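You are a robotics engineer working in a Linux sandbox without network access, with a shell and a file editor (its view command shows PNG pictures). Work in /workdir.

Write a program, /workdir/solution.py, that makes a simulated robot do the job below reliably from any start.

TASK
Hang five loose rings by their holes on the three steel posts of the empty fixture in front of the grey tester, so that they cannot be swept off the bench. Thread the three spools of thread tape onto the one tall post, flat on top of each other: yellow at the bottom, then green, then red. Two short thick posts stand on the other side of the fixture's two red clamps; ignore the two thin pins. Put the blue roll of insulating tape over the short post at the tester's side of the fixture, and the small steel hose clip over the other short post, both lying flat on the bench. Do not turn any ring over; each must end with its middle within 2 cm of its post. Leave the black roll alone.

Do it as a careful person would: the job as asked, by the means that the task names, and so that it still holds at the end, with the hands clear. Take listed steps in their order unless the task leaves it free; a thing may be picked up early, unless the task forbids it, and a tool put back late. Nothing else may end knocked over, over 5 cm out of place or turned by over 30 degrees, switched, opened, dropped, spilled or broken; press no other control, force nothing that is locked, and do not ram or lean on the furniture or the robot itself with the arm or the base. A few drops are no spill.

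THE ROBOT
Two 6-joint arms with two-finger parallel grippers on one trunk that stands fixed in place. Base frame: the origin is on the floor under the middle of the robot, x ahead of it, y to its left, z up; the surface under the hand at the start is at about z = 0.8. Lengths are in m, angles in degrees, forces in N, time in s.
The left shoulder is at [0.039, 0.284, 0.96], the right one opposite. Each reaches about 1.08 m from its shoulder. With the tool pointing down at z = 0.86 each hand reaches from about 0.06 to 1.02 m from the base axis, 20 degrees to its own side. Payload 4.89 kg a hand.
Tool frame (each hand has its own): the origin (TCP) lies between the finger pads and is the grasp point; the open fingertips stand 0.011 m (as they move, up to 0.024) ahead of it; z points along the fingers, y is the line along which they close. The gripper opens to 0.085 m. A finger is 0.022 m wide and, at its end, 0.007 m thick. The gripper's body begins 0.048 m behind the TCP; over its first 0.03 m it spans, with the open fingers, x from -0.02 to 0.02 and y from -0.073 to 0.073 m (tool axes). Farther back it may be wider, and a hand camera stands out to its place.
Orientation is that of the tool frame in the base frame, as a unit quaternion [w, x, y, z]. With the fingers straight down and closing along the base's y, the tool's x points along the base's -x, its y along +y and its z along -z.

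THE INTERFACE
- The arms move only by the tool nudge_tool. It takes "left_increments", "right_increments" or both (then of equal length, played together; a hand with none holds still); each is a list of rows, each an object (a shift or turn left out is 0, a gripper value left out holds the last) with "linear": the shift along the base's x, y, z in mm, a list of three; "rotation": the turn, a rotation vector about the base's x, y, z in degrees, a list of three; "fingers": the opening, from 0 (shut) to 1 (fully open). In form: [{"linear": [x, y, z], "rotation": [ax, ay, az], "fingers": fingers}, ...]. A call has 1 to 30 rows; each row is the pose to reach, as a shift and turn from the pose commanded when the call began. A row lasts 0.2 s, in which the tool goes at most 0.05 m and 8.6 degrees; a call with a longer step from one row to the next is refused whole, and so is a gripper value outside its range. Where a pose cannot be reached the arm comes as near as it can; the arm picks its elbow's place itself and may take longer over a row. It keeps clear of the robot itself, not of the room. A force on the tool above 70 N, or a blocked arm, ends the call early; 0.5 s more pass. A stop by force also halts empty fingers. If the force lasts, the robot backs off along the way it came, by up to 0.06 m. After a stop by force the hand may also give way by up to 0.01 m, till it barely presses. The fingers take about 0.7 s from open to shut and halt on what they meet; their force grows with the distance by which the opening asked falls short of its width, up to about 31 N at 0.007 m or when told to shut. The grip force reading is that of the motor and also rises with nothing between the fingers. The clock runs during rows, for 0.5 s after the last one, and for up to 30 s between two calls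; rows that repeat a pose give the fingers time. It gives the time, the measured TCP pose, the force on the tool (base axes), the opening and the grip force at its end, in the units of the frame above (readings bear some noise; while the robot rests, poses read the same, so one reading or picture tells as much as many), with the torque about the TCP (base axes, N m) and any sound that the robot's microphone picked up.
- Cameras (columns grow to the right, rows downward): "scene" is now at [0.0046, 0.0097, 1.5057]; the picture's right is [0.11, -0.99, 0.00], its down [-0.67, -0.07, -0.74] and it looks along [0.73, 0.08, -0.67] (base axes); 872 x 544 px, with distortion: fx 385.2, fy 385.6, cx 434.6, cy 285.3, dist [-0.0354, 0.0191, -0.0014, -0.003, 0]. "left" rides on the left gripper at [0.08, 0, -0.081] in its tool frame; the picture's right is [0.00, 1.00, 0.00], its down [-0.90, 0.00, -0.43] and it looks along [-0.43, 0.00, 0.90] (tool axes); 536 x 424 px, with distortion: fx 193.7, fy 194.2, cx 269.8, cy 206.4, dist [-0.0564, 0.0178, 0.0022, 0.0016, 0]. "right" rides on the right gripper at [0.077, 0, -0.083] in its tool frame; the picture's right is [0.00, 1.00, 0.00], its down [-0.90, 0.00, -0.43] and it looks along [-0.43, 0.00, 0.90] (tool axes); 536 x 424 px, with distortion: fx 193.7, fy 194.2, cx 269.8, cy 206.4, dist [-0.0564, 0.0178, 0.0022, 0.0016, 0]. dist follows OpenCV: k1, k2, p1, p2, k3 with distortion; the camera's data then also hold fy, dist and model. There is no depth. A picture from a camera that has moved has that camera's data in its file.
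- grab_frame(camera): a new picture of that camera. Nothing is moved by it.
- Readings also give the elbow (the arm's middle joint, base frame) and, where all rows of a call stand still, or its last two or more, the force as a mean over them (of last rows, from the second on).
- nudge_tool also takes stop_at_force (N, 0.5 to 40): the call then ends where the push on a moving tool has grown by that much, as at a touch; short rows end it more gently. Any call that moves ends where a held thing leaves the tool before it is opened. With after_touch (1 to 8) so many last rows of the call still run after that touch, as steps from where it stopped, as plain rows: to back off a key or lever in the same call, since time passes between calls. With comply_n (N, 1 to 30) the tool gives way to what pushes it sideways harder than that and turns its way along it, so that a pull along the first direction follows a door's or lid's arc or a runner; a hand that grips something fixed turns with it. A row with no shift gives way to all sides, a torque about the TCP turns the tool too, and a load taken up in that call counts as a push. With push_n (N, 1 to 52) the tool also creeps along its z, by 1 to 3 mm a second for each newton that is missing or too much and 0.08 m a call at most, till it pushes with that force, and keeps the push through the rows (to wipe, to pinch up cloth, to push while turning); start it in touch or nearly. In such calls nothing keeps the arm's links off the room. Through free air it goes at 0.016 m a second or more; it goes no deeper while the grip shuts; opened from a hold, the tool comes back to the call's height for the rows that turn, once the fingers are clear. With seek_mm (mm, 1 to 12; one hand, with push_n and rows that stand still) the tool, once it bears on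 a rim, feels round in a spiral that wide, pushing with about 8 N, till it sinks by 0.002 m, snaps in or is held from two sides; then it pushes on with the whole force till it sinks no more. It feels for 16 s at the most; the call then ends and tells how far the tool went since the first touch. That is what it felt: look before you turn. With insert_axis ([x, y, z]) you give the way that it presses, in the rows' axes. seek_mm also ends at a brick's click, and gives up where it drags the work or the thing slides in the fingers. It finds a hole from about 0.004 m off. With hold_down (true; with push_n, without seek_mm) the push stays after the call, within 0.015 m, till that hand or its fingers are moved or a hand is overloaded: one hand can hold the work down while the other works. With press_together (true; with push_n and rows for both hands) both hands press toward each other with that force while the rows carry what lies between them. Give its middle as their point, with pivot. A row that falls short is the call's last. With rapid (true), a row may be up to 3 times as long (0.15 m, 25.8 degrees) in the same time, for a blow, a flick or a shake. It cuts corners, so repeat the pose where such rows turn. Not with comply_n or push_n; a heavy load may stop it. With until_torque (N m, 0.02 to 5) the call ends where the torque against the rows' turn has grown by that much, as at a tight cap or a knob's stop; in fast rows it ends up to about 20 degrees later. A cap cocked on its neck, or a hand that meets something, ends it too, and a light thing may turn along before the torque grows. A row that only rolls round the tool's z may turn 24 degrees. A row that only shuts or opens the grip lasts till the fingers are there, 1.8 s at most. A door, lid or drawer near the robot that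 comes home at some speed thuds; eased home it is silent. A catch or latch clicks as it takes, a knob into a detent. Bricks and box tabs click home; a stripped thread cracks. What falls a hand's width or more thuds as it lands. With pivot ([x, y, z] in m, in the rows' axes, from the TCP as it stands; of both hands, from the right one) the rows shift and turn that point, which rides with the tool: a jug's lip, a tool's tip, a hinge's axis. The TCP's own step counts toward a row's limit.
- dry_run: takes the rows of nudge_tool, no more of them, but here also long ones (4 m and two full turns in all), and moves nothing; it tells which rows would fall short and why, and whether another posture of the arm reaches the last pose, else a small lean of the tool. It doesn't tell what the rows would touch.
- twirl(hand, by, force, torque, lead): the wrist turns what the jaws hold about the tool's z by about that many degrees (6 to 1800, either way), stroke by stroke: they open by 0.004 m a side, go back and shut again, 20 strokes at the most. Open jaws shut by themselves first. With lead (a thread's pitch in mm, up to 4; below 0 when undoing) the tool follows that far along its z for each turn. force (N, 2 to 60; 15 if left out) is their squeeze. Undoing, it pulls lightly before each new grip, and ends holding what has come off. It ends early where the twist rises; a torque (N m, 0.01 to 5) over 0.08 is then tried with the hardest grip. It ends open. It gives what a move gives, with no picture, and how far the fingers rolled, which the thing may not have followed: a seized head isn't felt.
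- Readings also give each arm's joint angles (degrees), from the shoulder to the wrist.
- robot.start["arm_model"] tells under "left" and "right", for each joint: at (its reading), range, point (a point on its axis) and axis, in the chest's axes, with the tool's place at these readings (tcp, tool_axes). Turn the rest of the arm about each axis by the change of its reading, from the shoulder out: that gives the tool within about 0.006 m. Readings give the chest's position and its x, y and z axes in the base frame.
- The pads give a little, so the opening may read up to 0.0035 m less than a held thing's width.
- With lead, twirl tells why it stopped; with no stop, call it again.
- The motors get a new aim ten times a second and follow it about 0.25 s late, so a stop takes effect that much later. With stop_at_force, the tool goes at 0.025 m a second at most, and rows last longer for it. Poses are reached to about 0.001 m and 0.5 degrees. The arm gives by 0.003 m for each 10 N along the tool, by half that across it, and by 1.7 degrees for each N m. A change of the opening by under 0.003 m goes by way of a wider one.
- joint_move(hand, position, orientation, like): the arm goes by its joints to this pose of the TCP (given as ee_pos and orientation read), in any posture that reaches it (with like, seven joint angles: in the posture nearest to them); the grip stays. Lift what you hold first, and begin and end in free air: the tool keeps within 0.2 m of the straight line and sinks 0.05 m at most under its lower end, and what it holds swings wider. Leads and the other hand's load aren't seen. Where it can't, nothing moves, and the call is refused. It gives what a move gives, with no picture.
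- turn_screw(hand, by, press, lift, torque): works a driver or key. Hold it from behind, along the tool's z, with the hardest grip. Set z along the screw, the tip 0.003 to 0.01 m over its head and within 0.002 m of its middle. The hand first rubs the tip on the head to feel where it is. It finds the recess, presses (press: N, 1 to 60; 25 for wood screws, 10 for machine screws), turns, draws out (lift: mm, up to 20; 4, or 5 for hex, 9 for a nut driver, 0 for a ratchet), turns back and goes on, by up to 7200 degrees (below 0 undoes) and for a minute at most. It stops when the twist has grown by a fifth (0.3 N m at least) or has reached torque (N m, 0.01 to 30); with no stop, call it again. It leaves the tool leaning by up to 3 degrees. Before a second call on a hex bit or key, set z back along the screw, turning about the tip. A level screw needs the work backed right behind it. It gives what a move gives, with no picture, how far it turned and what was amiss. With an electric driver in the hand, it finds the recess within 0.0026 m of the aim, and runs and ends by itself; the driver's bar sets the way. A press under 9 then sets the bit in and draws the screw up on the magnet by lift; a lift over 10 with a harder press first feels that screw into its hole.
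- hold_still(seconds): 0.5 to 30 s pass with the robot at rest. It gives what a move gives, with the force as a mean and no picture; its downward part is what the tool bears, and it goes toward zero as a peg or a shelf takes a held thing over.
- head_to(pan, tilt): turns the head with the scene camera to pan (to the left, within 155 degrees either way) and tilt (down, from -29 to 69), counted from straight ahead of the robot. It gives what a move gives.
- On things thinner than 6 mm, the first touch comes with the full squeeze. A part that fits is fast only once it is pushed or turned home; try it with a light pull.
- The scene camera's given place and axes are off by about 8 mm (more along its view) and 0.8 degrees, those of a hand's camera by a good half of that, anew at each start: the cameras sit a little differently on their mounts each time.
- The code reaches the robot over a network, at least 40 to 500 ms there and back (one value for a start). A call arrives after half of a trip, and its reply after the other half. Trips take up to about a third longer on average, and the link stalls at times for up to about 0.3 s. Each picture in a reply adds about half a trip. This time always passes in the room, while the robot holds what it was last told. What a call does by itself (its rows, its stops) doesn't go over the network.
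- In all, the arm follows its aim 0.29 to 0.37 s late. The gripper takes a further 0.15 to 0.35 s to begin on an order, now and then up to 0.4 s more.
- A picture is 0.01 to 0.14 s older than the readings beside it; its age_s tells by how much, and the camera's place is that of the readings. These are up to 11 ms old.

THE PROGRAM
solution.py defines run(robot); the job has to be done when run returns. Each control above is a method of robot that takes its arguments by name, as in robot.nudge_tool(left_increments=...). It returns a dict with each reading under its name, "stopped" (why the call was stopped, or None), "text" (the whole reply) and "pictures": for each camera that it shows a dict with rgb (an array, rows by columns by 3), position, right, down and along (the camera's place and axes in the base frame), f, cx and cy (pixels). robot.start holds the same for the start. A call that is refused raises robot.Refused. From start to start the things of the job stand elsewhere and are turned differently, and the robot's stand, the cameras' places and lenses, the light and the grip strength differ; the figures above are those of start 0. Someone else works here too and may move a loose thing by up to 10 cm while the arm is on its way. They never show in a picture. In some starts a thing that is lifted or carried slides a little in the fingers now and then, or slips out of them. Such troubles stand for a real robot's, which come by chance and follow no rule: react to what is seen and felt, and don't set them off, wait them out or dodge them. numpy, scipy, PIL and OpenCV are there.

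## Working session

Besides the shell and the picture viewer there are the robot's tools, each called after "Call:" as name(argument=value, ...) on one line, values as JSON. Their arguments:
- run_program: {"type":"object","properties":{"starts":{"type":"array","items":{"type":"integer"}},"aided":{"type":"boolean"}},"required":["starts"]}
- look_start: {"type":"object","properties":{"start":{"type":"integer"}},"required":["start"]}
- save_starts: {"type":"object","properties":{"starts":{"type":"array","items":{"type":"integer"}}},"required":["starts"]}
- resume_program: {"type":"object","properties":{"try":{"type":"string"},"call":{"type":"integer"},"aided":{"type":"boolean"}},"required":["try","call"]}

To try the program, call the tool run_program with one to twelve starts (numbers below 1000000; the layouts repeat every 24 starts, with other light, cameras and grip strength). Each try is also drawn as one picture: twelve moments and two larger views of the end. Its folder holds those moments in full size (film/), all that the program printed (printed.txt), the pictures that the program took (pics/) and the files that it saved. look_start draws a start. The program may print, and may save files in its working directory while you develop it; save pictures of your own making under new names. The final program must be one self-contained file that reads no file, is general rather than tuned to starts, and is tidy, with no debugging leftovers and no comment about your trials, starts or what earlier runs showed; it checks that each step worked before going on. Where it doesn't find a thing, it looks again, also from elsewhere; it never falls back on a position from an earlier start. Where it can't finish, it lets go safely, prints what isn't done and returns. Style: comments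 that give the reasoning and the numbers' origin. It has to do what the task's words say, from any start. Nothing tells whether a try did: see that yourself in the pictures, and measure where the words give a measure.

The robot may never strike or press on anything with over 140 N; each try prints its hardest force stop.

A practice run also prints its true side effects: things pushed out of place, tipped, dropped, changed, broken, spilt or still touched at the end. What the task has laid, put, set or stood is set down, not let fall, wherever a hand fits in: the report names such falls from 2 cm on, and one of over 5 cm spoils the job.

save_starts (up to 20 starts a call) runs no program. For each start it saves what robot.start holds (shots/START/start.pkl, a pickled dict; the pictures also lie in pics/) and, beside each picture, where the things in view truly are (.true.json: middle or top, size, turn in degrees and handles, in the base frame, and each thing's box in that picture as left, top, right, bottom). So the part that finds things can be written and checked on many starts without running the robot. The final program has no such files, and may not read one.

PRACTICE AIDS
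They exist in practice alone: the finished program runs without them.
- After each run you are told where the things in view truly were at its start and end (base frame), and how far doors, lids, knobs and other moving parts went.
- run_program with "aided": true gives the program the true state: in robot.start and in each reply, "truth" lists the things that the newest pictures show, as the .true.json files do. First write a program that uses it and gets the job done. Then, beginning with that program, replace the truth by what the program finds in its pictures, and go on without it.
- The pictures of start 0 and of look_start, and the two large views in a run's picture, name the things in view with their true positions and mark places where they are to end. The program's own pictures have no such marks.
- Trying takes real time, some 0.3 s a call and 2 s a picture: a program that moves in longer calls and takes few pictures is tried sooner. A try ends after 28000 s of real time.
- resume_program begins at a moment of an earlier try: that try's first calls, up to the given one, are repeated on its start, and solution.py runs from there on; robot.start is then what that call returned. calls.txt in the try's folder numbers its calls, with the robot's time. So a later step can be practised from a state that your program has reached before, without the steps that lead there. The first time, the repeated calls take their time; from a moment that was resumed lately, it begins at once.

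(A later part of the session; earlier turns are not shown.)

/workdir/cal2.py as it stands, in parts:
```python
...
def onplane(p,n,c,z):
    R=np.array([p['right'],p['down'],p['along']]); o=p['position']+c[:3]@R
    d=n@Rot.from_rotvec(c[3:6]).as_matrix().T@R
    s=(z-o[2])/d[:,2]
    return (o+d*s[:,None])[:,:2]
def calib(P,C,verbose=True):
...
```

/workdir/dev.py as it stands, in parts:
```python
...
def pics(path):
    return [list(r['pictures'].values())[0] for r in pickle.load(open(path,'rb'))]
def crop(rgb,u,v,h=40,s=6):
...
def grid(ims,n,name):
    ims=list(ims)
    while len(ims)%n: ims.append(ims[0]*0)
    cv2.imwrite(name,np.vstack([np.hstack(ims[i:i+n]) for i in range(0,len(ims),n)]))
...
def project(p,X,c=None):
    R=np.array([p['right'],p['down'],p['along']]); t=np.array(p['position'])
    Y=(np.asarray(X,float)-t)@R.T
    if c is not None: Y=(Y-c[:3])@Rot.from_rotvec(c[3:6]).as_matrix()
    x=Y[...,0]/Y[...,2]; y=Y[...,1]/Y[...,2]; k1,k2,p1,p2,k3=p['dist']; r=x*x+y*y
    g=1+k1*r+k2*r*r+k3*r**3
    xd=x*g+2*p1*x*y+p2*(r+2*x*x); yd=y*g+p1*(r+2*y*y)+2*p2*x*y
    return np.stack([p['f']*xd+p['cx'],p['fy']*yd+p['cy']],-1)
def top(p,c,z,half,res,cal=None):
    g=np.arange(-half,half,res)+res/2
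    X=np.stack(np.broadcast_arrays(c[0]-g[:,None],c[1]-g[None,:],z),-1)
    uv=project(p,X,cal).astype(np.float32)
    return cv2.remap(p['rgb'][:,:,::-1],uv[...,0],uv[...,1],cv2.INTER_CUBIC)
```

```bash
cd /workdir; python - <<'E'
s=open('dev.py').read()
s=s.replace("return [list(r['pictures'].values())[0] for r in pickle.load(open(path,'rb'))]","P=[list(r['pictures'].values())[0] for r in pickle.load(open(path,'rb'))]\n    return [dict(p,cx=p['cx']-.5,cy=p['cy']-.5) for p in P]")
open('dev.py','w').write(s)
E
cat > cal3.py <<'E'
from cal2 import *
np.set_printoptions(suppress=True,linewidth=200)
for s in (4,23):
    L=pickle.load(open(f'runs/005_start{s}/log.pkl','rb')); P=pics(f'runs/005_start{s}/log.pkl')
    b=[t for t in L[0]['truth'] if 'bench top' in t['name']][0]['top']; F=np.array(b)+[-0.1,-0.02,0]
    for o in (1,12):
        Q=P[o:o+11]
        c,pairs=calib(Q,F,False)
        print(s,o,(c[:3]*1000).round(2),np.degrees(c[3:6]).round(2),c[6].round(4))
        n=len(Q)
        def f(x):
            c=x[:7]; d=x[7:].reshape(n,6)
            return np.concatenate([(onplane(Q[i],a,c[:6]+d[i],c[6])-onplane(Q[j],b,c[:6]+d[j],c[6])).ravel()*1000 for i,j,a,b in pairs]+[(d/[.001,.001,.001,.003,.003,.003]).ravel()*0.2])
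        r=least_squares(f,np.r_[c,np.zeros(6*n)],loss='cauchy',f_scale=0.3,x_scale=0.001,max_nfev=25); x=r.x
        e=np.linalg.norm(r.fun[:-6*n].reshape(-1,2),axis=1); c=x[:7]
        print(np.median(e),(c[:3]*1000).round(2),np.degrees(c[3:6]).round(2),c[6].round(4))
        d=x[7:].reshape(n,6)
        for p,k in zip(Q,d):
            R=np.array([p['right'],p['down'],p['along']])
            print('   ',p['position'],(k[:3]@R*1000).round(2),np.degrees(k[3:]@R).round(2),p['age_s'])
E
python cal3.py
```

```text
4 1 [-1.82  3.05 -1.73] [-0.35  0.3  -0.33] 0.8011
0.00041841275560567943 [ -0.23  13.95 165.73] [-0.31  0.48 -0.55] 0.9078
    [0.4242 0.2996 1.1645] [ 231.7  -149.88 -112.7 ] [-0.  0.  0.] 0.034
    [0.4728 0.0192 1.1639] [ 183.16  130.2  -112.1 ] [-0.  0. -0.] 0.022
    [0.7026 0.0495 1.1656] [ -46.33   99.98 -113.78] [-0.  0. -0.] 0.029
    [0.7043 0.2995 1.1613] [ -48.08 -149.78 -109.5 ] [ 0. -0. -0.] 0.027
    [0.6652 0.1482 1.0564] [-9.01  1.34 -4.73] [0. 0. 0.] 0.024
    [0.5959 0.152  0.9938] [ 7.61 -1.98  9.17] [-0.  0. -0.] 0.035
    [0.6712 0.2306 1.0005] [-7.25  9.45 24.45] [ 0. -0.  0.] 0.032
    [0.7406 0.2461 1.0018] [-0.62 21.51 23.42] [ 0.  0. -0.] 0.029
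    [0.7901 0.2092 1.034 ] [ 4.56  4.69 17.47] [-0.  0. -0.] 0.027
    [0.7201 0.1863 1.0459] [-7.52 12.64 18.56] [ 0.  0. -0.] 0.014
    [0.687  0.0943 1.0346] [-6.62 -4.9  16.6 ] [-0. -0. -0.] 0.036
4 12 [-1.15  4.76  5.73] [-0.11 -0.04 -0.08] 0.7995
0.015444272132651376 [ 65.53  -1.91 129.67] [-0.1  -0.07 -0.05] 0.9251
    [ 0.4238 -0.3     1.1616] [ 186.45  255.39 -104.51] [-0.41 -0.13 -0.28] 0.036
    [ 0.4753 -0.0219  1.1649] [ 137.07  -11.69 -107.77] [-0.17 -0.04 -0.02] 0.034
    [ 0.7023 -0.0488  1.1607] [ -80.93   14.18 -103.72] [-0.02 -0.04  0.03] 0.045
    [ 0.7037 -0.3009  1.1618] [ -82.28  256.25 -104.8 ] [ 0.01 -0.    0.04] 0.032
    [0.6617 0.0722 1.0513] [ -41.94 -102.12    1.31] [ 0.03  0.01 -0.01] 0.03
    [0.597  0.0688 0.9925] [-24.38 -99.01  23.94] [-0.05 -0.03  0.04] 0.027
    [ 0.6733 -0.012   0.9987] [ -2.33 -60.47  34.33] [-0.07  0.05  0.03] 0.015
    [ 0.7403 -0.0252  0.9995] [  2.48 -25.28  32.94] [-0.02  0.13  0.01] 0.045
    [0.7899 0.0118 1.0325] [-26.68  22.55  19.76] [-0.07  0.01 -0.03] 0.043
    [0.7216 0.0294 1.042 ] [ -2.05 -55.4   17.34] [-0.1   0.06  0.  ] 0.04
    [0.6858 0.1243 1.0326] [-95.56 -94.77  19.45] [ 0.   -0.05 -0.01] 0.028
23 1 [-5.9   0.16  1.57] [-0.31 -0.09  0.44] 0.801
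0.0005506491091020994 [ -7.83  25.24 154.22] [-0.25 -0.01  0.29] 0.9113
    [0.4236 0.3003 1.1632] [ 269.76 -197.34 -122.84] [-0.  0.  0.] 0.019
    [0.4721 0.0186 1.164 ] [ 221.31   83.8  -123.68] [ 0.  0. -0.] 0.041
    [0.7048 0.0515 1.1645] [ -10.95   50.97 -124.18] [-0.  0. -0.] 0.016
    [0.7033 0.2996 1.1639] [  -9.41 -196.64 -123.54] [ 0. -0. -0.] 0.047
    [0.7142 0.0999 1.0542] [-20.32   2.65 -14.07] [-0. -0. -0.] 0.039
    [0.6457 0.1002 0.9926] [ 1.96  2.57 -2.63] [-0.  0. -0.] 0.021
    [0.7214 0.1806 1.0015] [-9.72 10.18 10.94] [-0. -0. -0.] 0.037
    [0.7903 0.1958 1.0021] [ 0.72 18.01 10.71] [-0.  0.  0.] 0.035
    [0.84   0.1587 1.0337] [ 6.79 -0.5   6.1 ] [ 0. -0.  0.] 0.04
    [0.7689 0.1347 1.0463] [-11.79  20.55   7.32] [ 0. -0.  0.] 0.039
    [0.7367 0.0464 1.0334] [-22.23  -9.09   6.85] [ 0.  0. -0.] 0.036
23 12 [ 1.62  4.61 -1.3 ] [-0.04  0.17 -0.28] 0.7995
0.0004150015990225897 [ 50.75  -0.24 131.1 ] [-0.06  0.2  -0.33] 0.9132
    [ 0.4233 -0.2999  1.1622] [ 260.63  248.05 -130.02] [ 0.  0. -0.] 0.033
    [ 0.4739 -0.0192  1.1619] [ 210.13  -32.36 -129.73] [ 0. -0. -0.] 0.031
    [ 0.7032 -0.052   1.162 ] [ -18.91    0.45 -129.81] [ 0. -0.  0.] 0.036
    [ 0.7041 -0.2988  1.1625] [ -19.83  246.92 -130.32] [-0.  0. -0.] 0.041
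    [0.7144 0.0189 1.052 ] [-30.1  -70.42 -19.96] [ 0. -0. -0.] 0.036
    [0.6457 0.0205 0.9926] [ -5.94 -72.58   4.61] [0. 0. 0.] 0.018
    [ 0.7219 -0.061   0.9985] [  1.94 -37.47  14.9 ] [-0.  0. -0.] 0.04
    [ 0.7902 -0.0755  1.0001] [  0.65 -10.16  13.71] [ 0. -0. -0.] 0.042
    [ 0.8401 -0.0387  1.0315] [-24.11  27.28   0.19] [0. 0. 0.] 0.041
    [ 0.783  -0.031   1.0408] [ -0.77 -21.25  -3.21] [ 0. -0.  0.] 0.039
    [0.736  0.0735 1.0326] [-70.86 -70.64  -0.5 ] [0. 0. 0.] 0.013
```

```bash
cd /workdir; cat > cal3.py <<'E'
from cal2 import *
np.set_printoptions(suppress=True,linewidth=200)
def transfer(p,a,cp,q,b,cq,z):
    X=onplane(p,a,cp,z); X=np.c_[X,np.full(len(X),z)]
    R=np.array([q['right'],q['down'],q['along']]); Y=((X-q['position'])@R.T-cq[:3])@Rot.from_rotvec(cq[3:6]).as_matrix()
    Y/=np.linalg.norm(Y,axis=1,keepdims=True)
    return ((Y[:,:2]/Y[:,2:]-b[:,:2])*194/np.linalg.norm(b,axis=1,keepdims=True)).ravel()
for s in (4,23):
    L=pickle.load(open(f'runs/005_start{s}/log.pkl','rb')); P=pics(f'runs/005_start{s}/log.pkl')
    b=[t for t in L[0]['truth'] if 'bench top' in t['name']][0]['top']; F=np.array(b)+[-0.1,-0.02,0]
    for o in (1,12):
        Q=P[o:o+11]
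        c,pairs=calib(Q,F,False)
        n=len(Q)
        for sub in (range(11),range(4,11),[4,5,7,10],[6,8,9,10],[1,2,5,7,10]):
            r=least_squares(lambda c:np.concatenate([transfer(Q[i],a,c,Q[j],b,c,c[6]) for i,j,a,b in pairs if i in sub and j in sub]),c,loss='cauchy',f_scale=0.2,x_scale=0.001); x=r.x
            print(s,o,np.median(np.linalg.norm(r.fun.reshape(-1,2),axis=1)).round(3),(x[:3]*1000).round(2),np.degrees(x[3:6]).round(2),x[6].round(4))
        def f(x):
            c=x[:7]; d=x[7:].reshape(n,6)
            return np.concatenate([transfer(Q[i],a,c[:6]+d[i],Q[j],b,c[:6]+d[j],c[6]) for i,j,a,b in pairs]+[(d/[.001,.001,.001,.003,.003,.003]).ravel()*0.03]*10)
        r=least_squares(f,np.r_[c,np.zeros(6*n)],loss='cauchy',f_scale=0.2,x_scale=0.001,max_nfev=25); x=r.x
        e=np.linalg.norm(r.fun[:-60*n].reshape(-1,2),axis=1); c=x[:7]
        print(np.median(e),(c[:3]*1000).round(2),np.degrees(c[3:6]).round(2),c[6].round(4))
        d=x[7:].reshape(n,6)
        for p,k in zip(Q,d):
            R=np.array([p['right'],p['down'],p['along']])
            print('   ',p['position'],(k[:3]@R*1000).round(2),np.degrees(k[3:]@R).round(2),p['age_s'])
E
python cal3.py
```

```text
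4 1 0.237 [-1.83  3.03 -1.77] [-0.35  0.29 -0.32] 0.8011
4 1 0.241 [-2.03  2.94 -0.43] [-0.35  0.36 -0.42] 0.8016
4 1 0.242 [-2.26  2.79 -0.32] [-0.38  0.42 -0.4 ] 0.8015
4 1 0.265 [-1.76  2.48 -1.38] [-0.45  0.29 -0.41] 0.8012
4 1 0.216 [-2.12  2.8  -1.44] [-0.39  0.36 -0.29] 0.801
0.16478230609387157 [-2.3   3.86 -2.75] [-0.28  0.28 -0.32] 0.8017
    [0.4242 0.2996 1.1645] [ 1.49 -0.68  2.01] [ 0.14  0.35 -0.04] 0.034
    [0.4728 0.0192 1.1639] [-0.53 -0.26  1.02] [ 0.    0.06 -0.03] 0.022
    [0.7026 0.0495 1.1656] [ 0.48  0.57 -0.01] [-0.12  0.08  0.01] 0.029
    [0.7043 0.2995 1.1613] [-0.55 -0.14 -0.18] [-0.01 -0.08  0.  ] 0.027
    [0.6652 0.1482 1.0564] [-0.48  0.17 -0.27] [-0.07 -0.03 -0.01] 0.024
    [0.5959 0.152  0.9938] [0.03 0.37 0.07] [-0.15  0.05  0.  ] 0.035
    [0.6712 0.2306 1.0005] [-0.1  -0.09 -0.49] [-0.13 -0.07  0.05] 0.032
    [0.7406 0.2461 1.0018] [-0.2  -0.08 -0.57] [-0.23 -0.07  0.03] 0.029
    [0.7901 0.2092 1.034 ] [ 0.04 -0.02 -0.53] [-0.2  -0.04 -0.02] 0.027
    [0.7201 0.1863 1.0459] [ 0.11  0.17 -0.49] [-0.1  -0.02 -0.02] 0.014
    [0.687  0.0943 1.0346] [-0.13 -0.01 -0.4 ] [-0.12  0.14 -0.01] 0.036
4 12 0.286 [-1.15  4.78  5.74] [-0.1  -0.04 -0.07] 0.7995
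4 12 0.273 [-1.32  4.7   5.58] [-0.13 -0.04  0.07] 0.7995
4 12 0.211 [-1.46  4.26  7.39] [-0.15  0.05 -0.08] 0.7997
4 12 0.224 [-0.66  5.15  8.09] [-0.04 -0.3   0.69] 0.801
4 12 0.245 [-1.33  4.47  5.88] [-0.12 -0.   -0.06] 0.7991
0.20753250336158272 [-1.34  4.81  5.91] [-0.12  0.   -0.2 ] 0.7995
    [ 0.4238 -0.3     1.1616] [-1.04  0.39  2.37] [-0.26 -0.07 -0.17] 0.036
    [ 0.4753 -0.0219  1.1649] [ 0.19  0.63 -0.18] [-0.15 -0.04 -0.01] 0.034
    [ 0.7023 -0.0488  1.1607] [-0.18  0.23 -0.39] [ 0.01 -0.06  0.04] 0.045
    [ 0.7037 -0.3009  1.1618] [ 1.01  0.34 -0.38] [ 0.02 -0.01  0.04] 0.032
    [0.6617 0.0722 1.0513] [-0.14 -0.44 -0.08] [ 0.08 -0.02  0.01] 0.03
    [0.597  0.0688 0.9925] [ 0.18 -0.38 -0.31] [ 0.05 -0.02  0.08] 0.027
    [ 0.6733 -0.012   0.9987] [-0.    0.03 -0.14] [-0.02  0.07  0.04] 0.015
    [ 0.7403 -0.0252  0.9995] [ 0.27 -0.1  -0.29] [-0.04  0.08  0.02] 0.045
    [0.7899 0.0118 1.0325] [-0.28 -0.16 -0.04] [-0.04 -0.05 -0.03] 0.043
    [0.7216 0.0294 1.042 ] [ 0.22 -0.07  0.02] [-0.07 -0.01  0.03] 0.04
    [0.6858 0.1243 1.0326] [-0.38 -0.5  -0.27] [ 0.09 -0.09  0.  ] 0.028
23 1 0.187 [-5.91  0.2   1.5 ] [-0.31 -0.08  0.43] 0.8011
23 1 0.157 [-5.52  0.16  2.31] [-0.32 -0.15  0.36] 0.8014
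23 1 0.145 [-5.54  0.5   0.04] [-0.3  -0.12  0.3 ] 0.8009
23 1 0.136 [-5.71  0.04  3.25] [-0.34 -0.1   0.32] 0.8017
23 1 0.197 [-5.77  0.33  1.27] [-0.29 -0.11  0.48] 0.801
0.15453947425707298 [-5.74  0.67  0.46] [-0.26 -0.11  0.45] 0.8013
    [0.4236 0.3003 1.1632] [ 1.14 -0.41  1.23] [0.16 0.2  0.01] 0.019
    [0.4721 0.0186 1.164 ] [-0.43 -0.6   0.82] [ 0.07  0.04 -0.04] 0.041
    [0.7048 0.0515 1.1645] [-0.09  0.59 -0.07] [-0.09 -0.02 -0.01] 0.016
    [0.7033 0.2996 1.1639] [-0.52 -0.    0.16] [ 0.08 -0.1   0.01] 0.047
    [0.7142 0.0999 1.0542] [-0.36  0.01 -0.35] [-0.02 -0.09 -0.01] 0.039
    [0.6457 0.1002 0.9926] [ 0.12  0.31 -0.08] [-0.11 -0.01 -0.02] 0.021
    [0.7214 0.1806 1.0015] [-0.01  0.04 -0.42] [-0.07 -0.02 -0.  ] 0.037
    [0.7903 0.1958 1.0021] [-0.08 -0.17 -0.35] [-0.02 -0.01  0.  ] 0.035
    [0.84   0.1587 1.0337] [ 0.07 -0.04 -0.32] [ 0.04  0.03 -0.  ] 0.04
    [0.7689 0.1347 1.0463] [ 0.03  0.06 -0.37] [-0.01  0.03  0.01] 0.039
    [0.7367 0.0464 1.0334] [ 0.19  0.25 -0.14] [-0.04  0.05 -0.01] 0.036
23 12 0.211 [ 1.61  4.62 -1.31] [-0.04  0.17 -0.28] 0.7995
23 12 0.187 [ 1.91  4.66 -2.69] [-0.05  0.11 -0.31] 0.7989
23 12 0.204 [ 2.07  4.4  -0.2 ] [-0.04  0.06 -0.22] 0.7998
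23 12 0.131 [ 1.84  4.61 -5.01] [-0.03  0.12 -0.24] 0.7975
23 12 0.22 [ 1.64  4.24 -1.05] [-0.05  0.17 -0.25] 0.7991
0.16804937822116264 [ 1.85  4.58 -1.12] [-0.1   0.18 -0.29] 0.7992
    [ 0.4233 -0.2999  1.1622] [ 0.55 -0.24  0.54] [0.02 0.11 0.01] 0.033
    [ 0.4739 -0.0192  1.1619] [-0.05  0.88  0.22] [-0.02  0.05 -0.08] 0.031
    [ 0.7032 -0.052   1.162 ] [-0.33 -0.38 -0.32] [ 0.13 -0.05  0.01] 0.036
    [ 0.7041 -0.2988  1.1625] [-0.2  -0.31 -0.57] [ 0.09 -0.05  0.01] 0.041
    [0.7144 0.0189 1.052 ] [ 0.05 -0.21  0.01] [ 0.12 -0.02  0.02] 0.036
    [0.6457 0.0205 0.9926] [-0.05  0.09 -0.11] [ 0.08 -0.    0.03] 0.018
    [ 0.7219 -0.061   0.9985] [0.15 0.2  0.04] [ 0.02 -0.02 -0.  ] 0.04
    [ 0.7902 -0.0755  1.0001] [0.09 0.04 0.02] [ 0.02 -0.14 -0.02] 0.042
    [ 0.8401 -0.0387  1.0315] [ 0.16 -0.03  0.18] [ 0.16 -0.17 -0.  ] 0.041
    [ 0.783  -0.031   1.0408] [-0.37 -0.02 -0.1 ] [ 0.08 -0.2   0.01] 0.039
    [0.736  0.0735 1.0326] [0.   0.01 0.16] [0.21 0.01 0.03] 0.013
```

```bash
cd /workdir; cat > post_test.py <<'E'
from dev import *
CAL={(4,1):[-1.83,3.03,-1.77,-0.35,0.29,-0.32],(4,12):[-1.15,4.78,5.74,-0.1,-0.04,-0.07],(23,1):[-5.91,0.2,1.5,-0.31,-0.08,0.43],(23,12):[1.61,4.62,-1.31,-0.04,0.17,-0.28]}
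CAL={k:np.r_[np.array(v[:3])/1000,np.radians(v[3:])] for k,v in CAL.items()}
FF={4:np.array([0.76,0.10]),23:np.array([0.81,0.05])}
if __name__=='__main__':
  ims=[]
  for s,o in [(4,1),(23,12)]:
    P=pics(f'runs/005_start{s}/log.pkl'); F=FF[s]
    for d,z in [((-0.018,0.098),0.855),((0.045,-0.053),0.82),((-0.043,-0.053),0.82)]:
        for p in P[o+4:o+11]:
            a=top(p,F+d,z,0.015,0.00014,CAL[s,o]); cv2.circle(a,(107,107),36,(0,0,255),1); ims.append(a)
  grid(ims,7,'v/a.png')
E
python post_test.py
```

```text
(no output)
```

View /workdir/v/a.png

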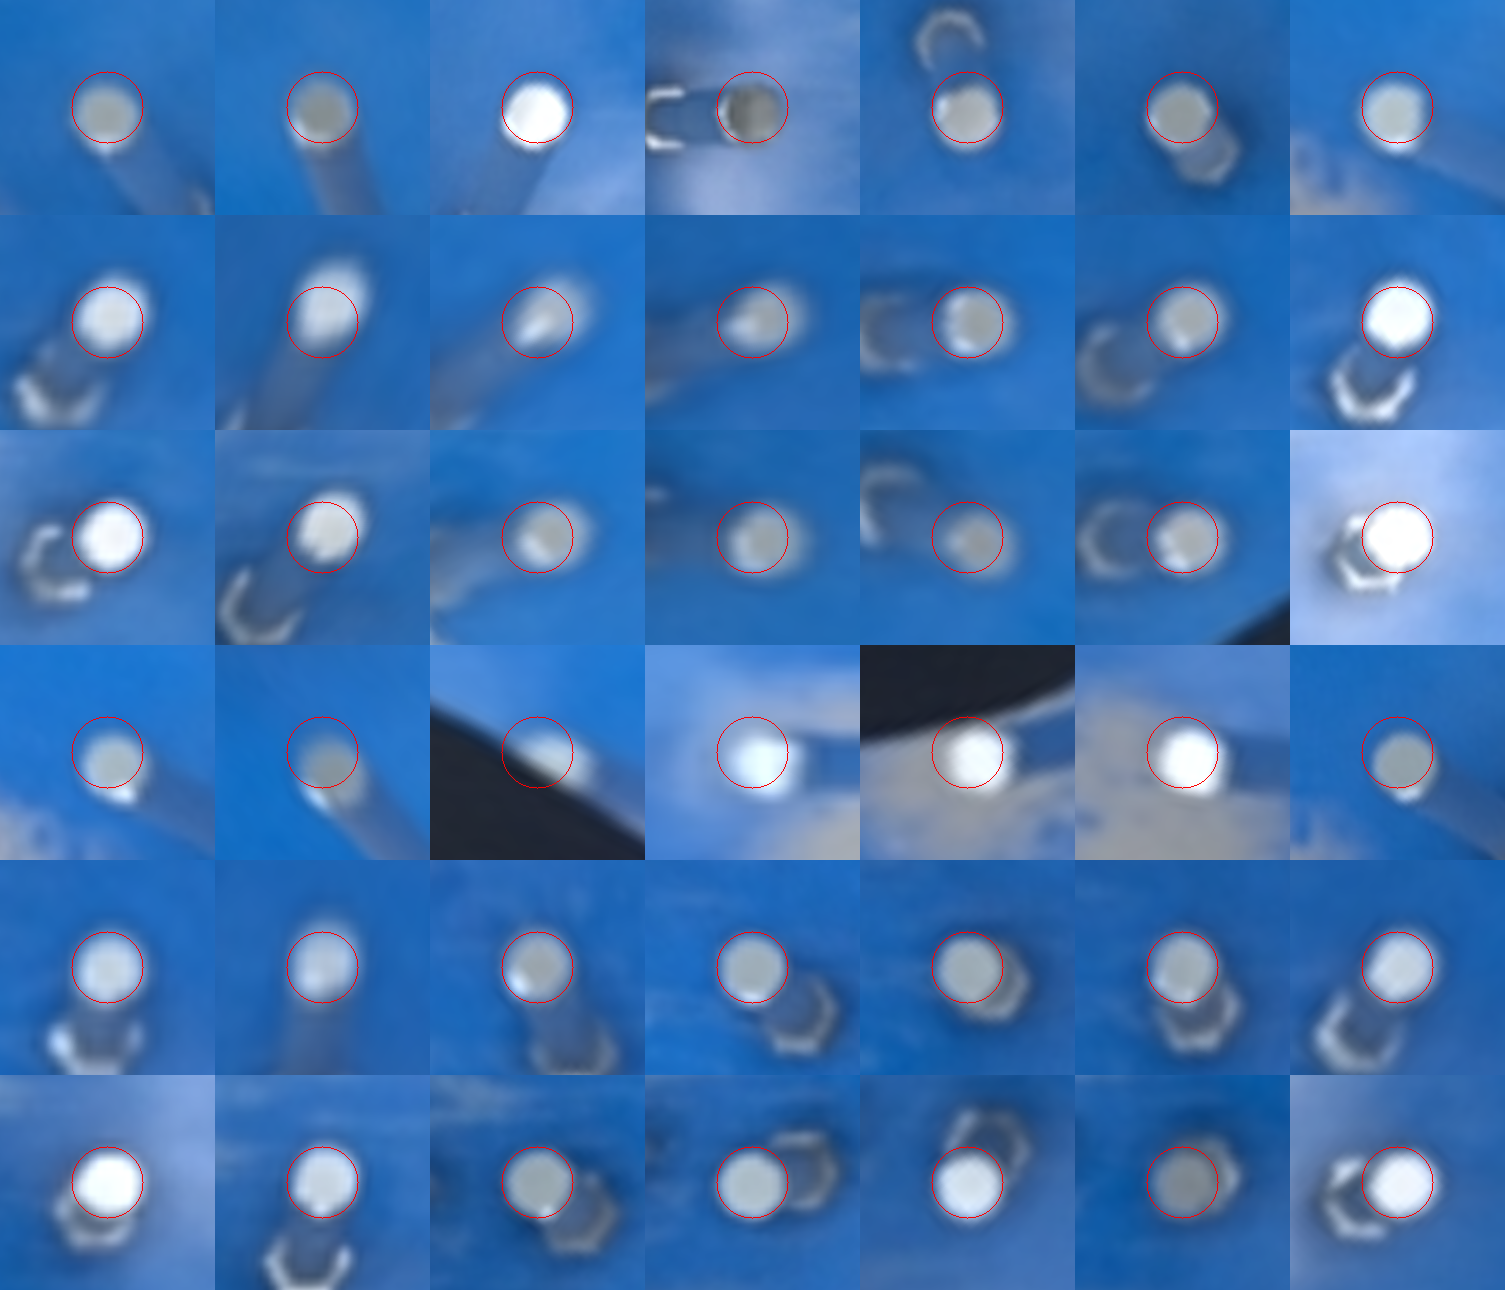

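```bash
cd /workdir; cat > clamp_test.py <<'E'
from post_test import *
ims=[]
def draw(p,X,cal,a0,b0,res):
    uv=project(p,X,cal).astype(np.float32); im=cv2.remap(p['rgb'][:,:,::-1],uv[...,0],uv[...,1],cv2.INTER_CUBIC)
    for k in range(-20,21):
        u=int((k*0.01-a0)/res); cv2.line(im,(u,0),(u,im.shape[0]),(0,255,255) if k%5==0 else (0,90,90),1)
        if k%5==0: cv2.putText(im,str(k*10),(u+2,12),0,0.5,(0,255,255),1)
        v=int((b0-k*0.01)/res); cv2.line(im,(0,v),(im.shape[1],v),(0,255,255) if k%5==0 else (0,90,90),1)
    return im
res=0.00025
for s,o,i in [(4,1,8),(23,12,19)]:
    P=pics(f'runs/005_start{s}/log.pkl'); F=FF[s]
    gx=np.arange(-0.17,0.21,res); gz=np.arange(0.12,-0.005,-res)
    X=np.stack(np.broadcast_arrays(F[0]+gx[None,:],F[1],0.8+gz[:,None]),-1)
    ims.append(draw(P[i],X,CAL[s,o],-0.17,0.12,res))
gy=np.arange(0.11,-0.08,-res)
X=np.stack(np.broadcast_arrays(F[0]+gx[None,:],F[1]+gy[:,None],0.803),-1)
ims.append(draw(P[19],X,CAL[s,o],-0.17,0.11,res))
cv2.imwrite('v/a.png',np.vstack(ims))
E
python clamp_test.py
```

```text
(no output)
```

View /workdir/v/a.png

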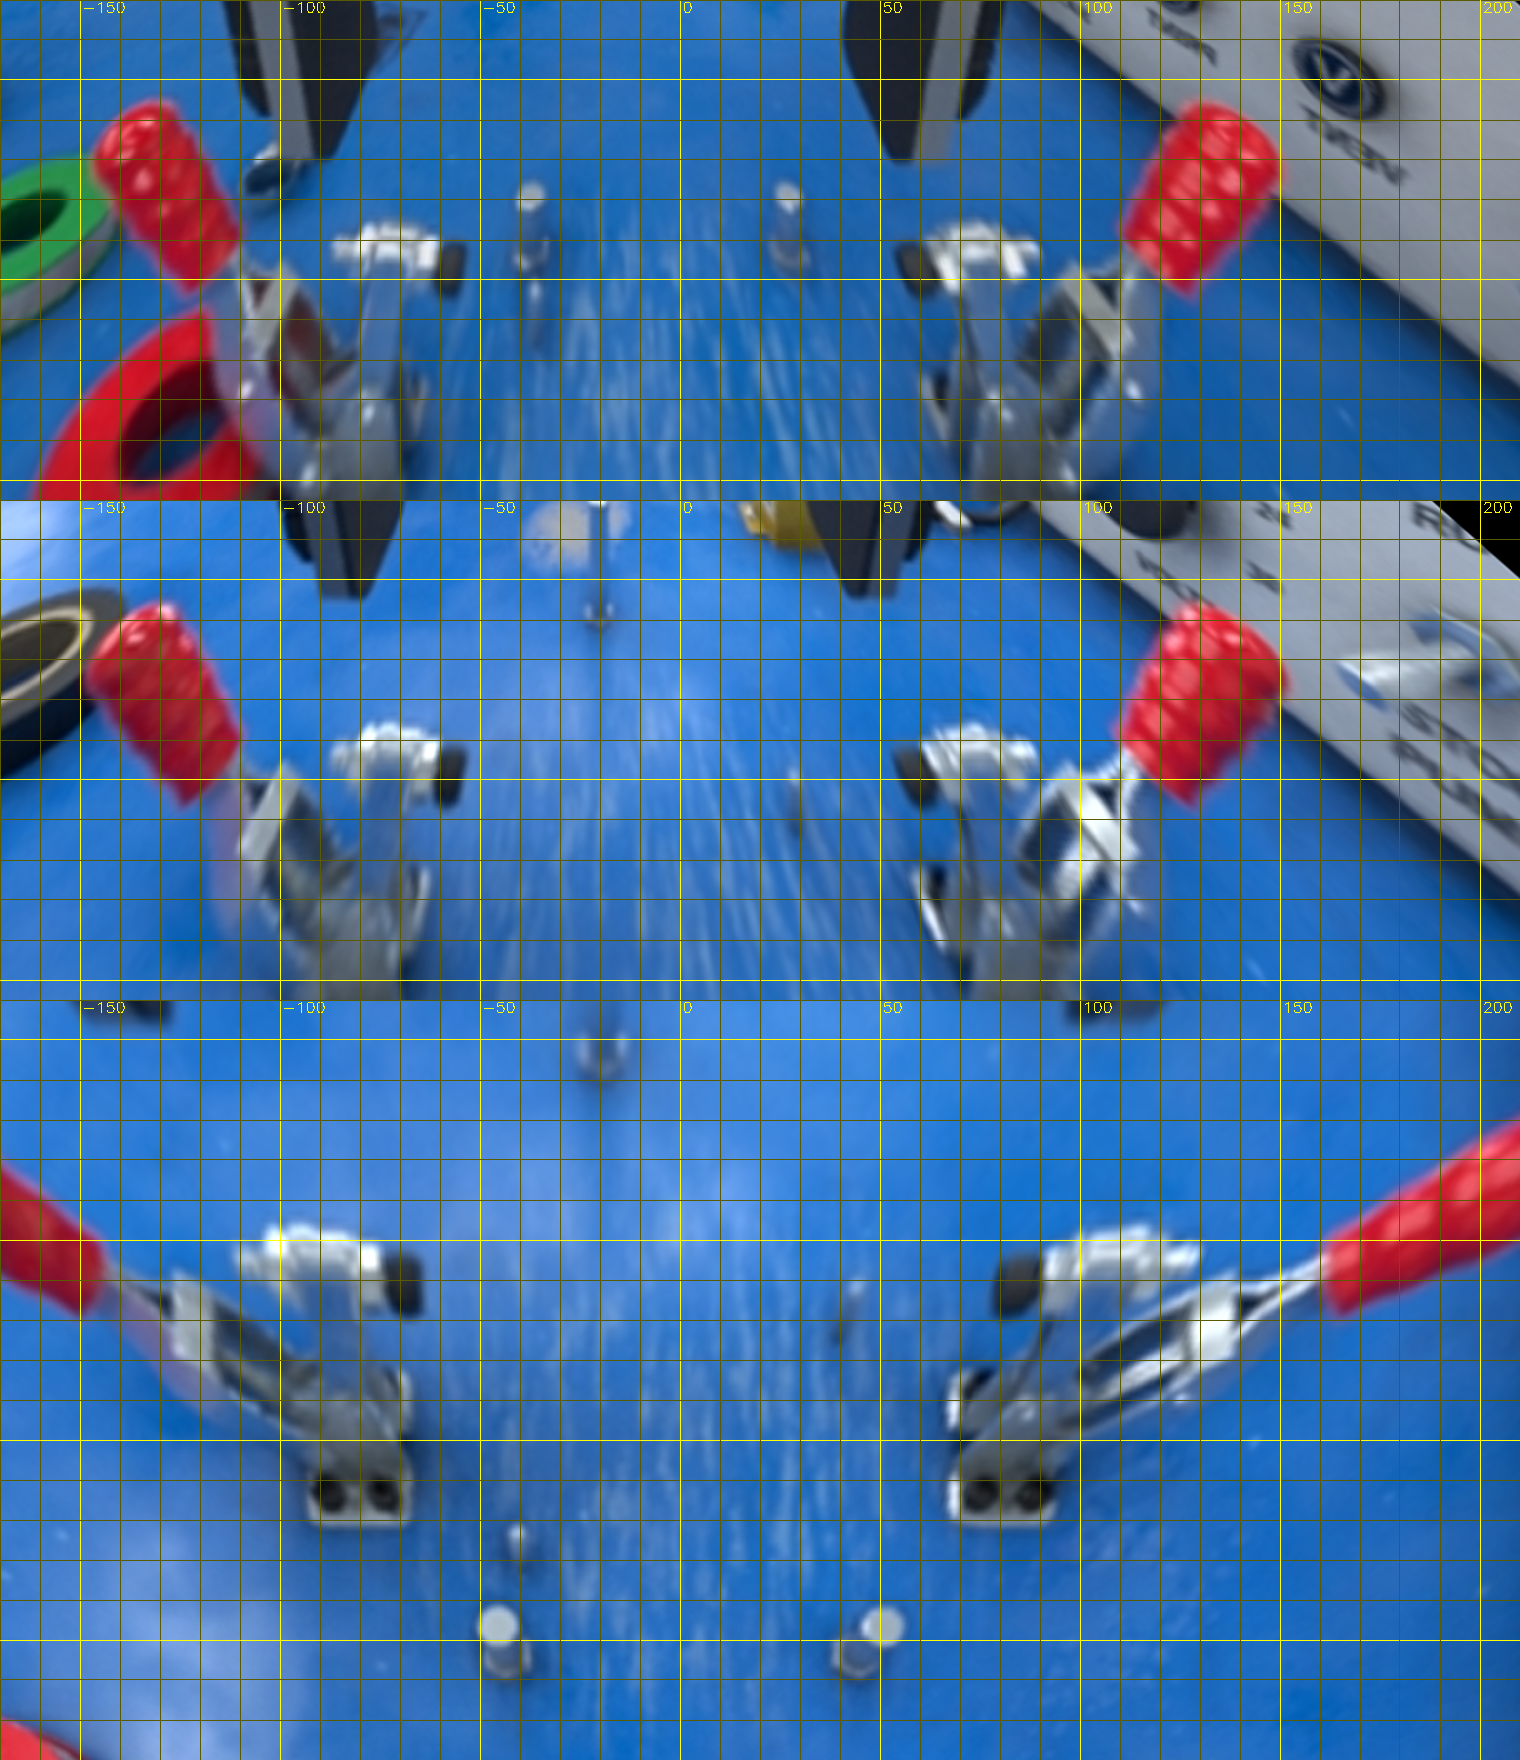

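```bash
cd /workdir; cat > solution.py <<'E'
import numpy as np, pickle, time
from scipy.spatial.transform import Rotation as Rot
def quat(q): return Rot.from_quat([q[1],q[2],q[3],q[0]])
DOWN=Rot.from_quat([0,1,0,0])
def ori(yaw,lean=0): return Rot.from_euler('z',yaw,degrees=True)*Rot.from_euler('y',-lean,degrees=True)*DOWN
def run(robot):
    last=[robot.start]; log=[]
    def go(h,p,R,f=None,tag=None,hold=1,pr=True,step=30,cam=None,**kw):
        p0=np.array(last[0][h+'_ee_pos']); R0=quat(last[0][h+'_orientation'])
        d=(np.array(p)-p0)*1000; rv=(R*R0.inv()).as_rotvec(degrees=True)
        n=int(max(np.linalg.norm(d)/step,np.linalg.norm(rv)/7))+1
        rows=[{'linear':list(d*(i+1)/n),'rotation':list(rv*(i+1)/n)} for i in range(n)]
        if f is not None:
            for r in rows: r['fingers']=f
        rows+= [rows[-1]]*hold
        r=robot.nudge_tool(**{h+'_increments':rows},**kw); last[0]=r
        if pr or r['stopped']: print(h,np.round(p,4),r['t'],((np.array(r[h+'_ee_pos'])-p)*1000).round(1),r[h+'_ft_force'],r[h+'_finger_gap'],r[h+'_grasp_force'],r['stopped'])
        if tag: snap(cam or h,tag)
        return r
    def grip(h,f,tag=None,cam=None):
        r=robot.nudge_tool(**{h+'_increments':[{'fingers':f}]}); last[0]=r
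        print('grip',f,r['t'],r[h+'_ee_pos'],r[h+'_ft_force'],r[h+'_finger_gap'],r[h+'_grasp_force'],r['stopped'])
        if tag: snap(cam or h,tag)
    def snap(h,tag):
        r=dict(last[0]); g=robot.grab_frame(camera=h); r['pictures']=g['pictures']; r['truth']=g['truth']; r['tag']=tag; log.append(r)
    go('right',[0.5,-0.35,1.08],ori(0))
    last[0]=robot.head_to(pan=0,tilt=15)
    go('left',[0.42,0.02,1.35],ori(0),tag='g',cam='scene')
    grip('left',0.7,'g','scene'); grip('left',0.25,'g','scene')
    go('left',[0.42,0.02,1.35],ori(-90),tag='g',cam='scene')
    go('left',[0.42,0.02,1.35],ori(-180),tag='g',cam='scene')
    go('left',[0.42,0.02,1.35],ori(-90))
    go('left',[0.5,0.35,1.08],ori(0))
    for h,s in (('left',1),('right',-1)):
        grip(h,0)
        for xy in ([0.55,0.03],[0.48,0.2*s]):
            go(h,xy+[0.84],ori(0)); go(h,xy+[0.83],ori(0))
            r=go(h,xy+[0.815],ori(0),step=0.6,stop_at_force=3); print(r[h+'_ee_pos'],r['text'][:300])
            r=robot.hold_still(seconds=1); last[0]=r; print(r[h+'_ee_pos'],r[h+'_mean force'])
            go(h,xy+[0.88],ori(0))
        if s>0:
            grip(h,0.85)
            go(h,[0.634,0.164,0.88],ori(-80),tag='spool'); go(h,[0.634,0.164,0.823],ori(-80),tag='spool')
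            grip(h,0,'spool'); go(h,[0.634,0.164,0.89],ori(-80),tag='spool')
            go(h,[0.842,0.148,0.89],ori(-20),tag='spool')
            go(h,[0.842,0.148,0.85],ori(-20),stop_at_force=3,step=4,tag='spool')
            go(h,[0.842,0.148,0.821],ori(-20),stop_at_force=3,step=1.5,tag='spool')
            grip(h,0.8,'spool'); go(h,[0.842,0.148,0.9],ori(-20),tag='spool')
        else:
            grip(h,0.45)
            go(h,[0.693,-0.128,0.88],ori(37),tag='clip'); go(h,[0.691,-0.129,0.8265],ori(37),tag='clip')
            grip(h,0,'clip'); go(h,[0.691,-0.129,0.86],ori(37),tag='clip')
            go(h,[0.817,-0.06,0.86],ori(80),tag='clip')
            go(h,[0.817,-0.004,0.853],ori(80),tag='clip')
            go(h,[0.817,-0.004,0.8255],ori(80),stop_at_force=3,step=1.2,tag='clip')
            grip(h,0.35,'clip'); go(h,[0.817,-0.004,0.88],ori(80),tag='clip'); grip(h,1,'clip')
            go(h,[0.8,-0.05,0.95],ori(40))
            go(h,[0.521,-0.113,0.9],ori(30,15),tag='blue');  go(h,[0.521,-0.113,0.824],ori(30,15),tag='blue')
            grip(h,0,'blue'); go(h,[0.521,-0.113,0.87],ori(30,15),tag='blue')
            go(h,[0.85,-0.1,0.87],ori(50,15));go(h,[0.904,-0.003,0.855],ori(50,15),tag='blue')
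            go(h,[0.904,-0.003,0.823],ori(50,15),stop_at_force=3,step=1.5,tag='blue')
            grip(h,0.87,'blue'); go(h,[0.89,-0.02,0.88],ori(50,15),tag='blue')
            go(h,[0.8,-0.05,0.95],ori(40),tag='blue')
        p=last[0][h+'_ee_pos']; go(h,p[:2]+[0.96],quat(last[0][h+'_orientation']))
        go(h,[0.5,s*0.35,1.08],ori(0))
    pickle.dump(log,open('log.pkl','wb'))
E
```

```text
(no output)
```

Call:
run_program(starts=[0], aided=true)

```text
start 0: the program ran to its end; ended at 148 s after 100 calls; force stops 0; side effects: clip tipped; picture: runs/006_start0/film.png
truly, at the start (base frame, m): hose clip middle [0.695, -0.126, 0.804], turned 37.0 degrees; blue bench top top [0.96, 0.07, 0.8], turned -90.0 degrees; insulating tape middle [0.521, -0.113, 0.809], turned 59.0 degrees; thread tape spool middle [0.634, 0.164, 0.807], turned 113.0 degrees; thread tape spool middle [0.701, -0.034, 0.807], turned -154.0 degrees; thread tape spool middle [0.717, 0.077, 0.807], turned 125.0 degrees; insulating tape middle [0.62, 0.243, 0.809], turned -90.0 degrees; loose bypass pump outlet elbow middle [0.703, 0.321, 0.851], turned to 0.0 degrees (shut 0.0, open -90.0); test front clamp lever middle [0.745, 0.05, 0.851], turned to 42.0 degrees (shut 0.0, open 42.0); test front clamp arm middle [0.787, 0.05, 0.845], turned to 80.0 degrees (shut 0.0, open 80.0); loose bypass pump inlet elbow middle [0.827, 0.321, 0.851], turned to 0.0 degrees (shut 0.0, open -90.0); bypass pump middle [0.765, 0.405, 0.847], turned -90.0 degrees; pressure switch pump middle [0.764, -0.341, 0.847], turned -90.0 degrees; loose switch pump outlet elbow middle [0.703, -0.414, 0.851], turned to 0.0 degrees (shut 0.0, open -90.0); long brass hose barb middle [0.696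, -0.443, 0.851], turned 90.0 degrees; loose bypass pump connector middle [0.873, 0.358, 0.807], turned -86.0 degrees
truly, at the end (base frame, m): hose clip middle [0.821, 0.013, 0.813], turned 141.0 degrees; blue bench top top [0.96, 0.07, 0.8], turned -90.0 degrees; insulating tape middle [0.905, -0.002, 0.809], turned 79.0 degrees; thread tape spool middle [0.842, 0.147, 0.807], turned 175.0 degrees; thread tape spool middle [0.701, -0.034, 0.807], turned -154.0 degrees; thread tape spool middle [0.717, 0.077, 0.807], turned 125.0 degrees; loose bypass pump outlet elbow middle [0.703, 0.321, 0.851], turned to 0.0 degrees (shut 0.0, open -90.0); loose switch pump outlet elbow middle [0.703, -0.414, 0.851], turned to 0.0 degrees (shut 0.0, open -90.0); long brass hose barb middle [0.696, -0.443, 0.851], turned 90.0 degrees; insulating tape middle [0.62, 0.243, 0.809], turned -90.0 degrees; pressure switch pump middle [0.764, -0.341, 0.847], turned -90.0 degrees; bypass pump middle [0.765, 0.405, 0.847], turned -90.0 degrees; loose bypass pump inlet elbow middle [0.827, 0.321, 0.851], turned to 0.0 degrees (shut 0.0, open -90.0); loose switch pump inlet elbow middle [0.827, -0.414, 0.851], turned to 0.0 degrees (shut 0.0, open -90.0); long brass hose barb middle [0.834, -0.443, 0.851], turned 90.0 degrees; red pump lead middle [0.527, 0.671, 0.806]
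truly, parts that move: loose bypass pump outlet elbow turns from 0 (shut) to -90 (open) degrees: 0 at the start, 0 to 0 on the way, 0 at the end; test front clamp lever turns from 0 (shut) to 42 (open) degrees: 42 at the start, 42 to 42 on the way, 42 at the end; test front clamp arm turns from 0 (shut) to 80 (open) degrees: 80 at the start, 80 to 80 on the way, 80 at the end; loose bypass pump inlet elbow turns from 0 (shut) to -90 (open) degrees: 0 at the start, 0 to 0 on the way, 0 at the end; loose switch pump outlet elbow turns from 0 (shut) to -90 (open) degrees: 0 at the start, 0 to 0 on the way, 0 at the end; loose switch pump inlet elbow turns from 0 (shut) to -90 (open) degrees: 0 at the start, 0 to 0 on the way, 0 at the end; test rear clamp arm turns from 0 (shut) to 80 (open) degrees: 80 at the start, 80 to 80 on the way, 80 at the end; test rear clamp lever turns from 0 (shut) to 42 (open) degrees: 42 at the start, 42 to 42 on the way, 42 at the end
ft_joint angles: [-8.2, -8.5, 0.0, 107.0, 98.5, 90.4, -8.1]
left_elbow: [-0.0035, 0.4057, 1.3794
[0.4826, -0.1987, 0.824] [-0.14, 0.18, -0.19]
right [ 0.48 -0.2   0.88] 98.4 [1.1 0.2 1.5] [-0.8, -0.1, 0.3] 0.0 24.7 None
grip 0.45 100.0 [0.4811, -0.1997, 0.8815] [-0.2, 0.4, 0.9] 0.0384 0.0 None
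right [ 0.693 -0.128  0.88 ] 102.5 [-0.4 -1.5 -0.9] [1.0, 0.3, 0.4] 0.0384 0.0 None
right [ 0.691  -0.129   0.8265] 103.8 [-1.6  1.7 -1.8] [-0.7, 0.0, -0.1] 0.0384 0.1 None
grip 0 105.2 [0.6894, -0.1273, 0.8249] [0.1, -0.5, 0.2] 0.018 30.9 None
right [ 0.691 -0.129  0.86 ] 106.5 [ 0.9 -1.8  0.5] [-0.5, -0.4, -0.8] 0.018 30.6 None
right [ 0.817 -0.06   0.86 ] 108.9 [0.5 0.  1.1] [0.8, 0.3, 0.1] 0.018 31.1 None
right [ 0.817 -0.004  0.853] 110.2 [-0.4 -0.4  0. ] [-0.4, 0.5, -0.4] 0.018 30.7 None
right [ 0.817  -0.004   0.8255] 112.5 [-0.4  0.3 21.3] [-0.4, -0.8, 0.8] 0.018 31.0 stopped in row 8 (right hand): the force on the tool changed by as much as was asked; the commanded pose now lies on the row's line, as far along as the tool got
grip 0.35 113.8 [0.8166, -0.0036, 0.8467] [-0.5, -0.2, 0.0] 0.0292 0.0 None
right [ 0.817 -0.004  0.88 ] 115.2 [-0.1 -0.6  0. ] [0.8, -0.8, 0.1] 0.0297 0.0 None
grip 1 117.1 [0.8176, -0.0038, 0.8805] [0.0, 0.3, 0.0] 0.0852 0.2 None
right [ 0.8  -0.05  0.95] 119.3 [ 0.  -0.8 -1.1] [0.2, -0.3, 0.3] 0.0852 0.2 None
right [ 0.521 -0.113  0.9  ] 122.2 [ 1.4  2.8 -1. ] [0.9, -1.1, -0.7] 0.0852 0.1 None
right [ 0.521 -0.113  0.824] 123.7 [-0.9 -1.3  0.7] [-0.3, 0.5, 0.4] 0.0852 0.0 None
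grip 0 125.8 [0.5201, -0.1142, 0.8251] [-0.1, 0.2, -0.5] 0.0622 30.7 None
right [ 0.521 -0.113  0.87 ] 127.2 [-0.8 -0.1  0.5] [0.2, 1.0, 0.8] 0.0622 31.1 None
right [ 0.85 -0.1   0.87] 130.7 [-0.3 -0.6 -1.1] [0.3, 0.5, -0.1] 0.0622 30.9 None
right [ 0.904 -0.003  0.855] 132.3 [-0.9  0.4  2. ] [1.1, -0.1, -0.8] 0.0622 30.4 None
right [ 0.904 -0.003  0.823] 137.6 [ 0.4 -0.5  2.5] [1.0, 0.8, 0.3] 0.0622 30.2 stopped in row 23 (right hand): the force on the tool changed by as much as was asked; the commanded pose now lies on the row's line, as far along as the tool got
grip 0.87 139.5 [0.9044, -0.0035, 0.8255] [0.9, 0.2, 0.1] 0.0739 0.0 None
right [ 0.89 -0.02  0.88] 140.8 [0.6 0.2 0.4] [-0.1, 0.2, -0.2] 0.0739 0.0 None
right [ 0.8  -0.05  0.95] 142.6 [-1.2 -0.6  0.3] [0.0, -0.4, 0.1] 0.0739 0.0 None
right [ 0.7988 -0.0506  0.96  ] 143.8 [ 0.3  0.  -0.2] [0.1, -0.3, -0.3] 0.0739 0.0 None
right [ 0.5  -0.35  1.08] 147.6 [1.1 2.1 0.2] [0.3, 0.5, 0.2] 0.0739 0.0 None
```

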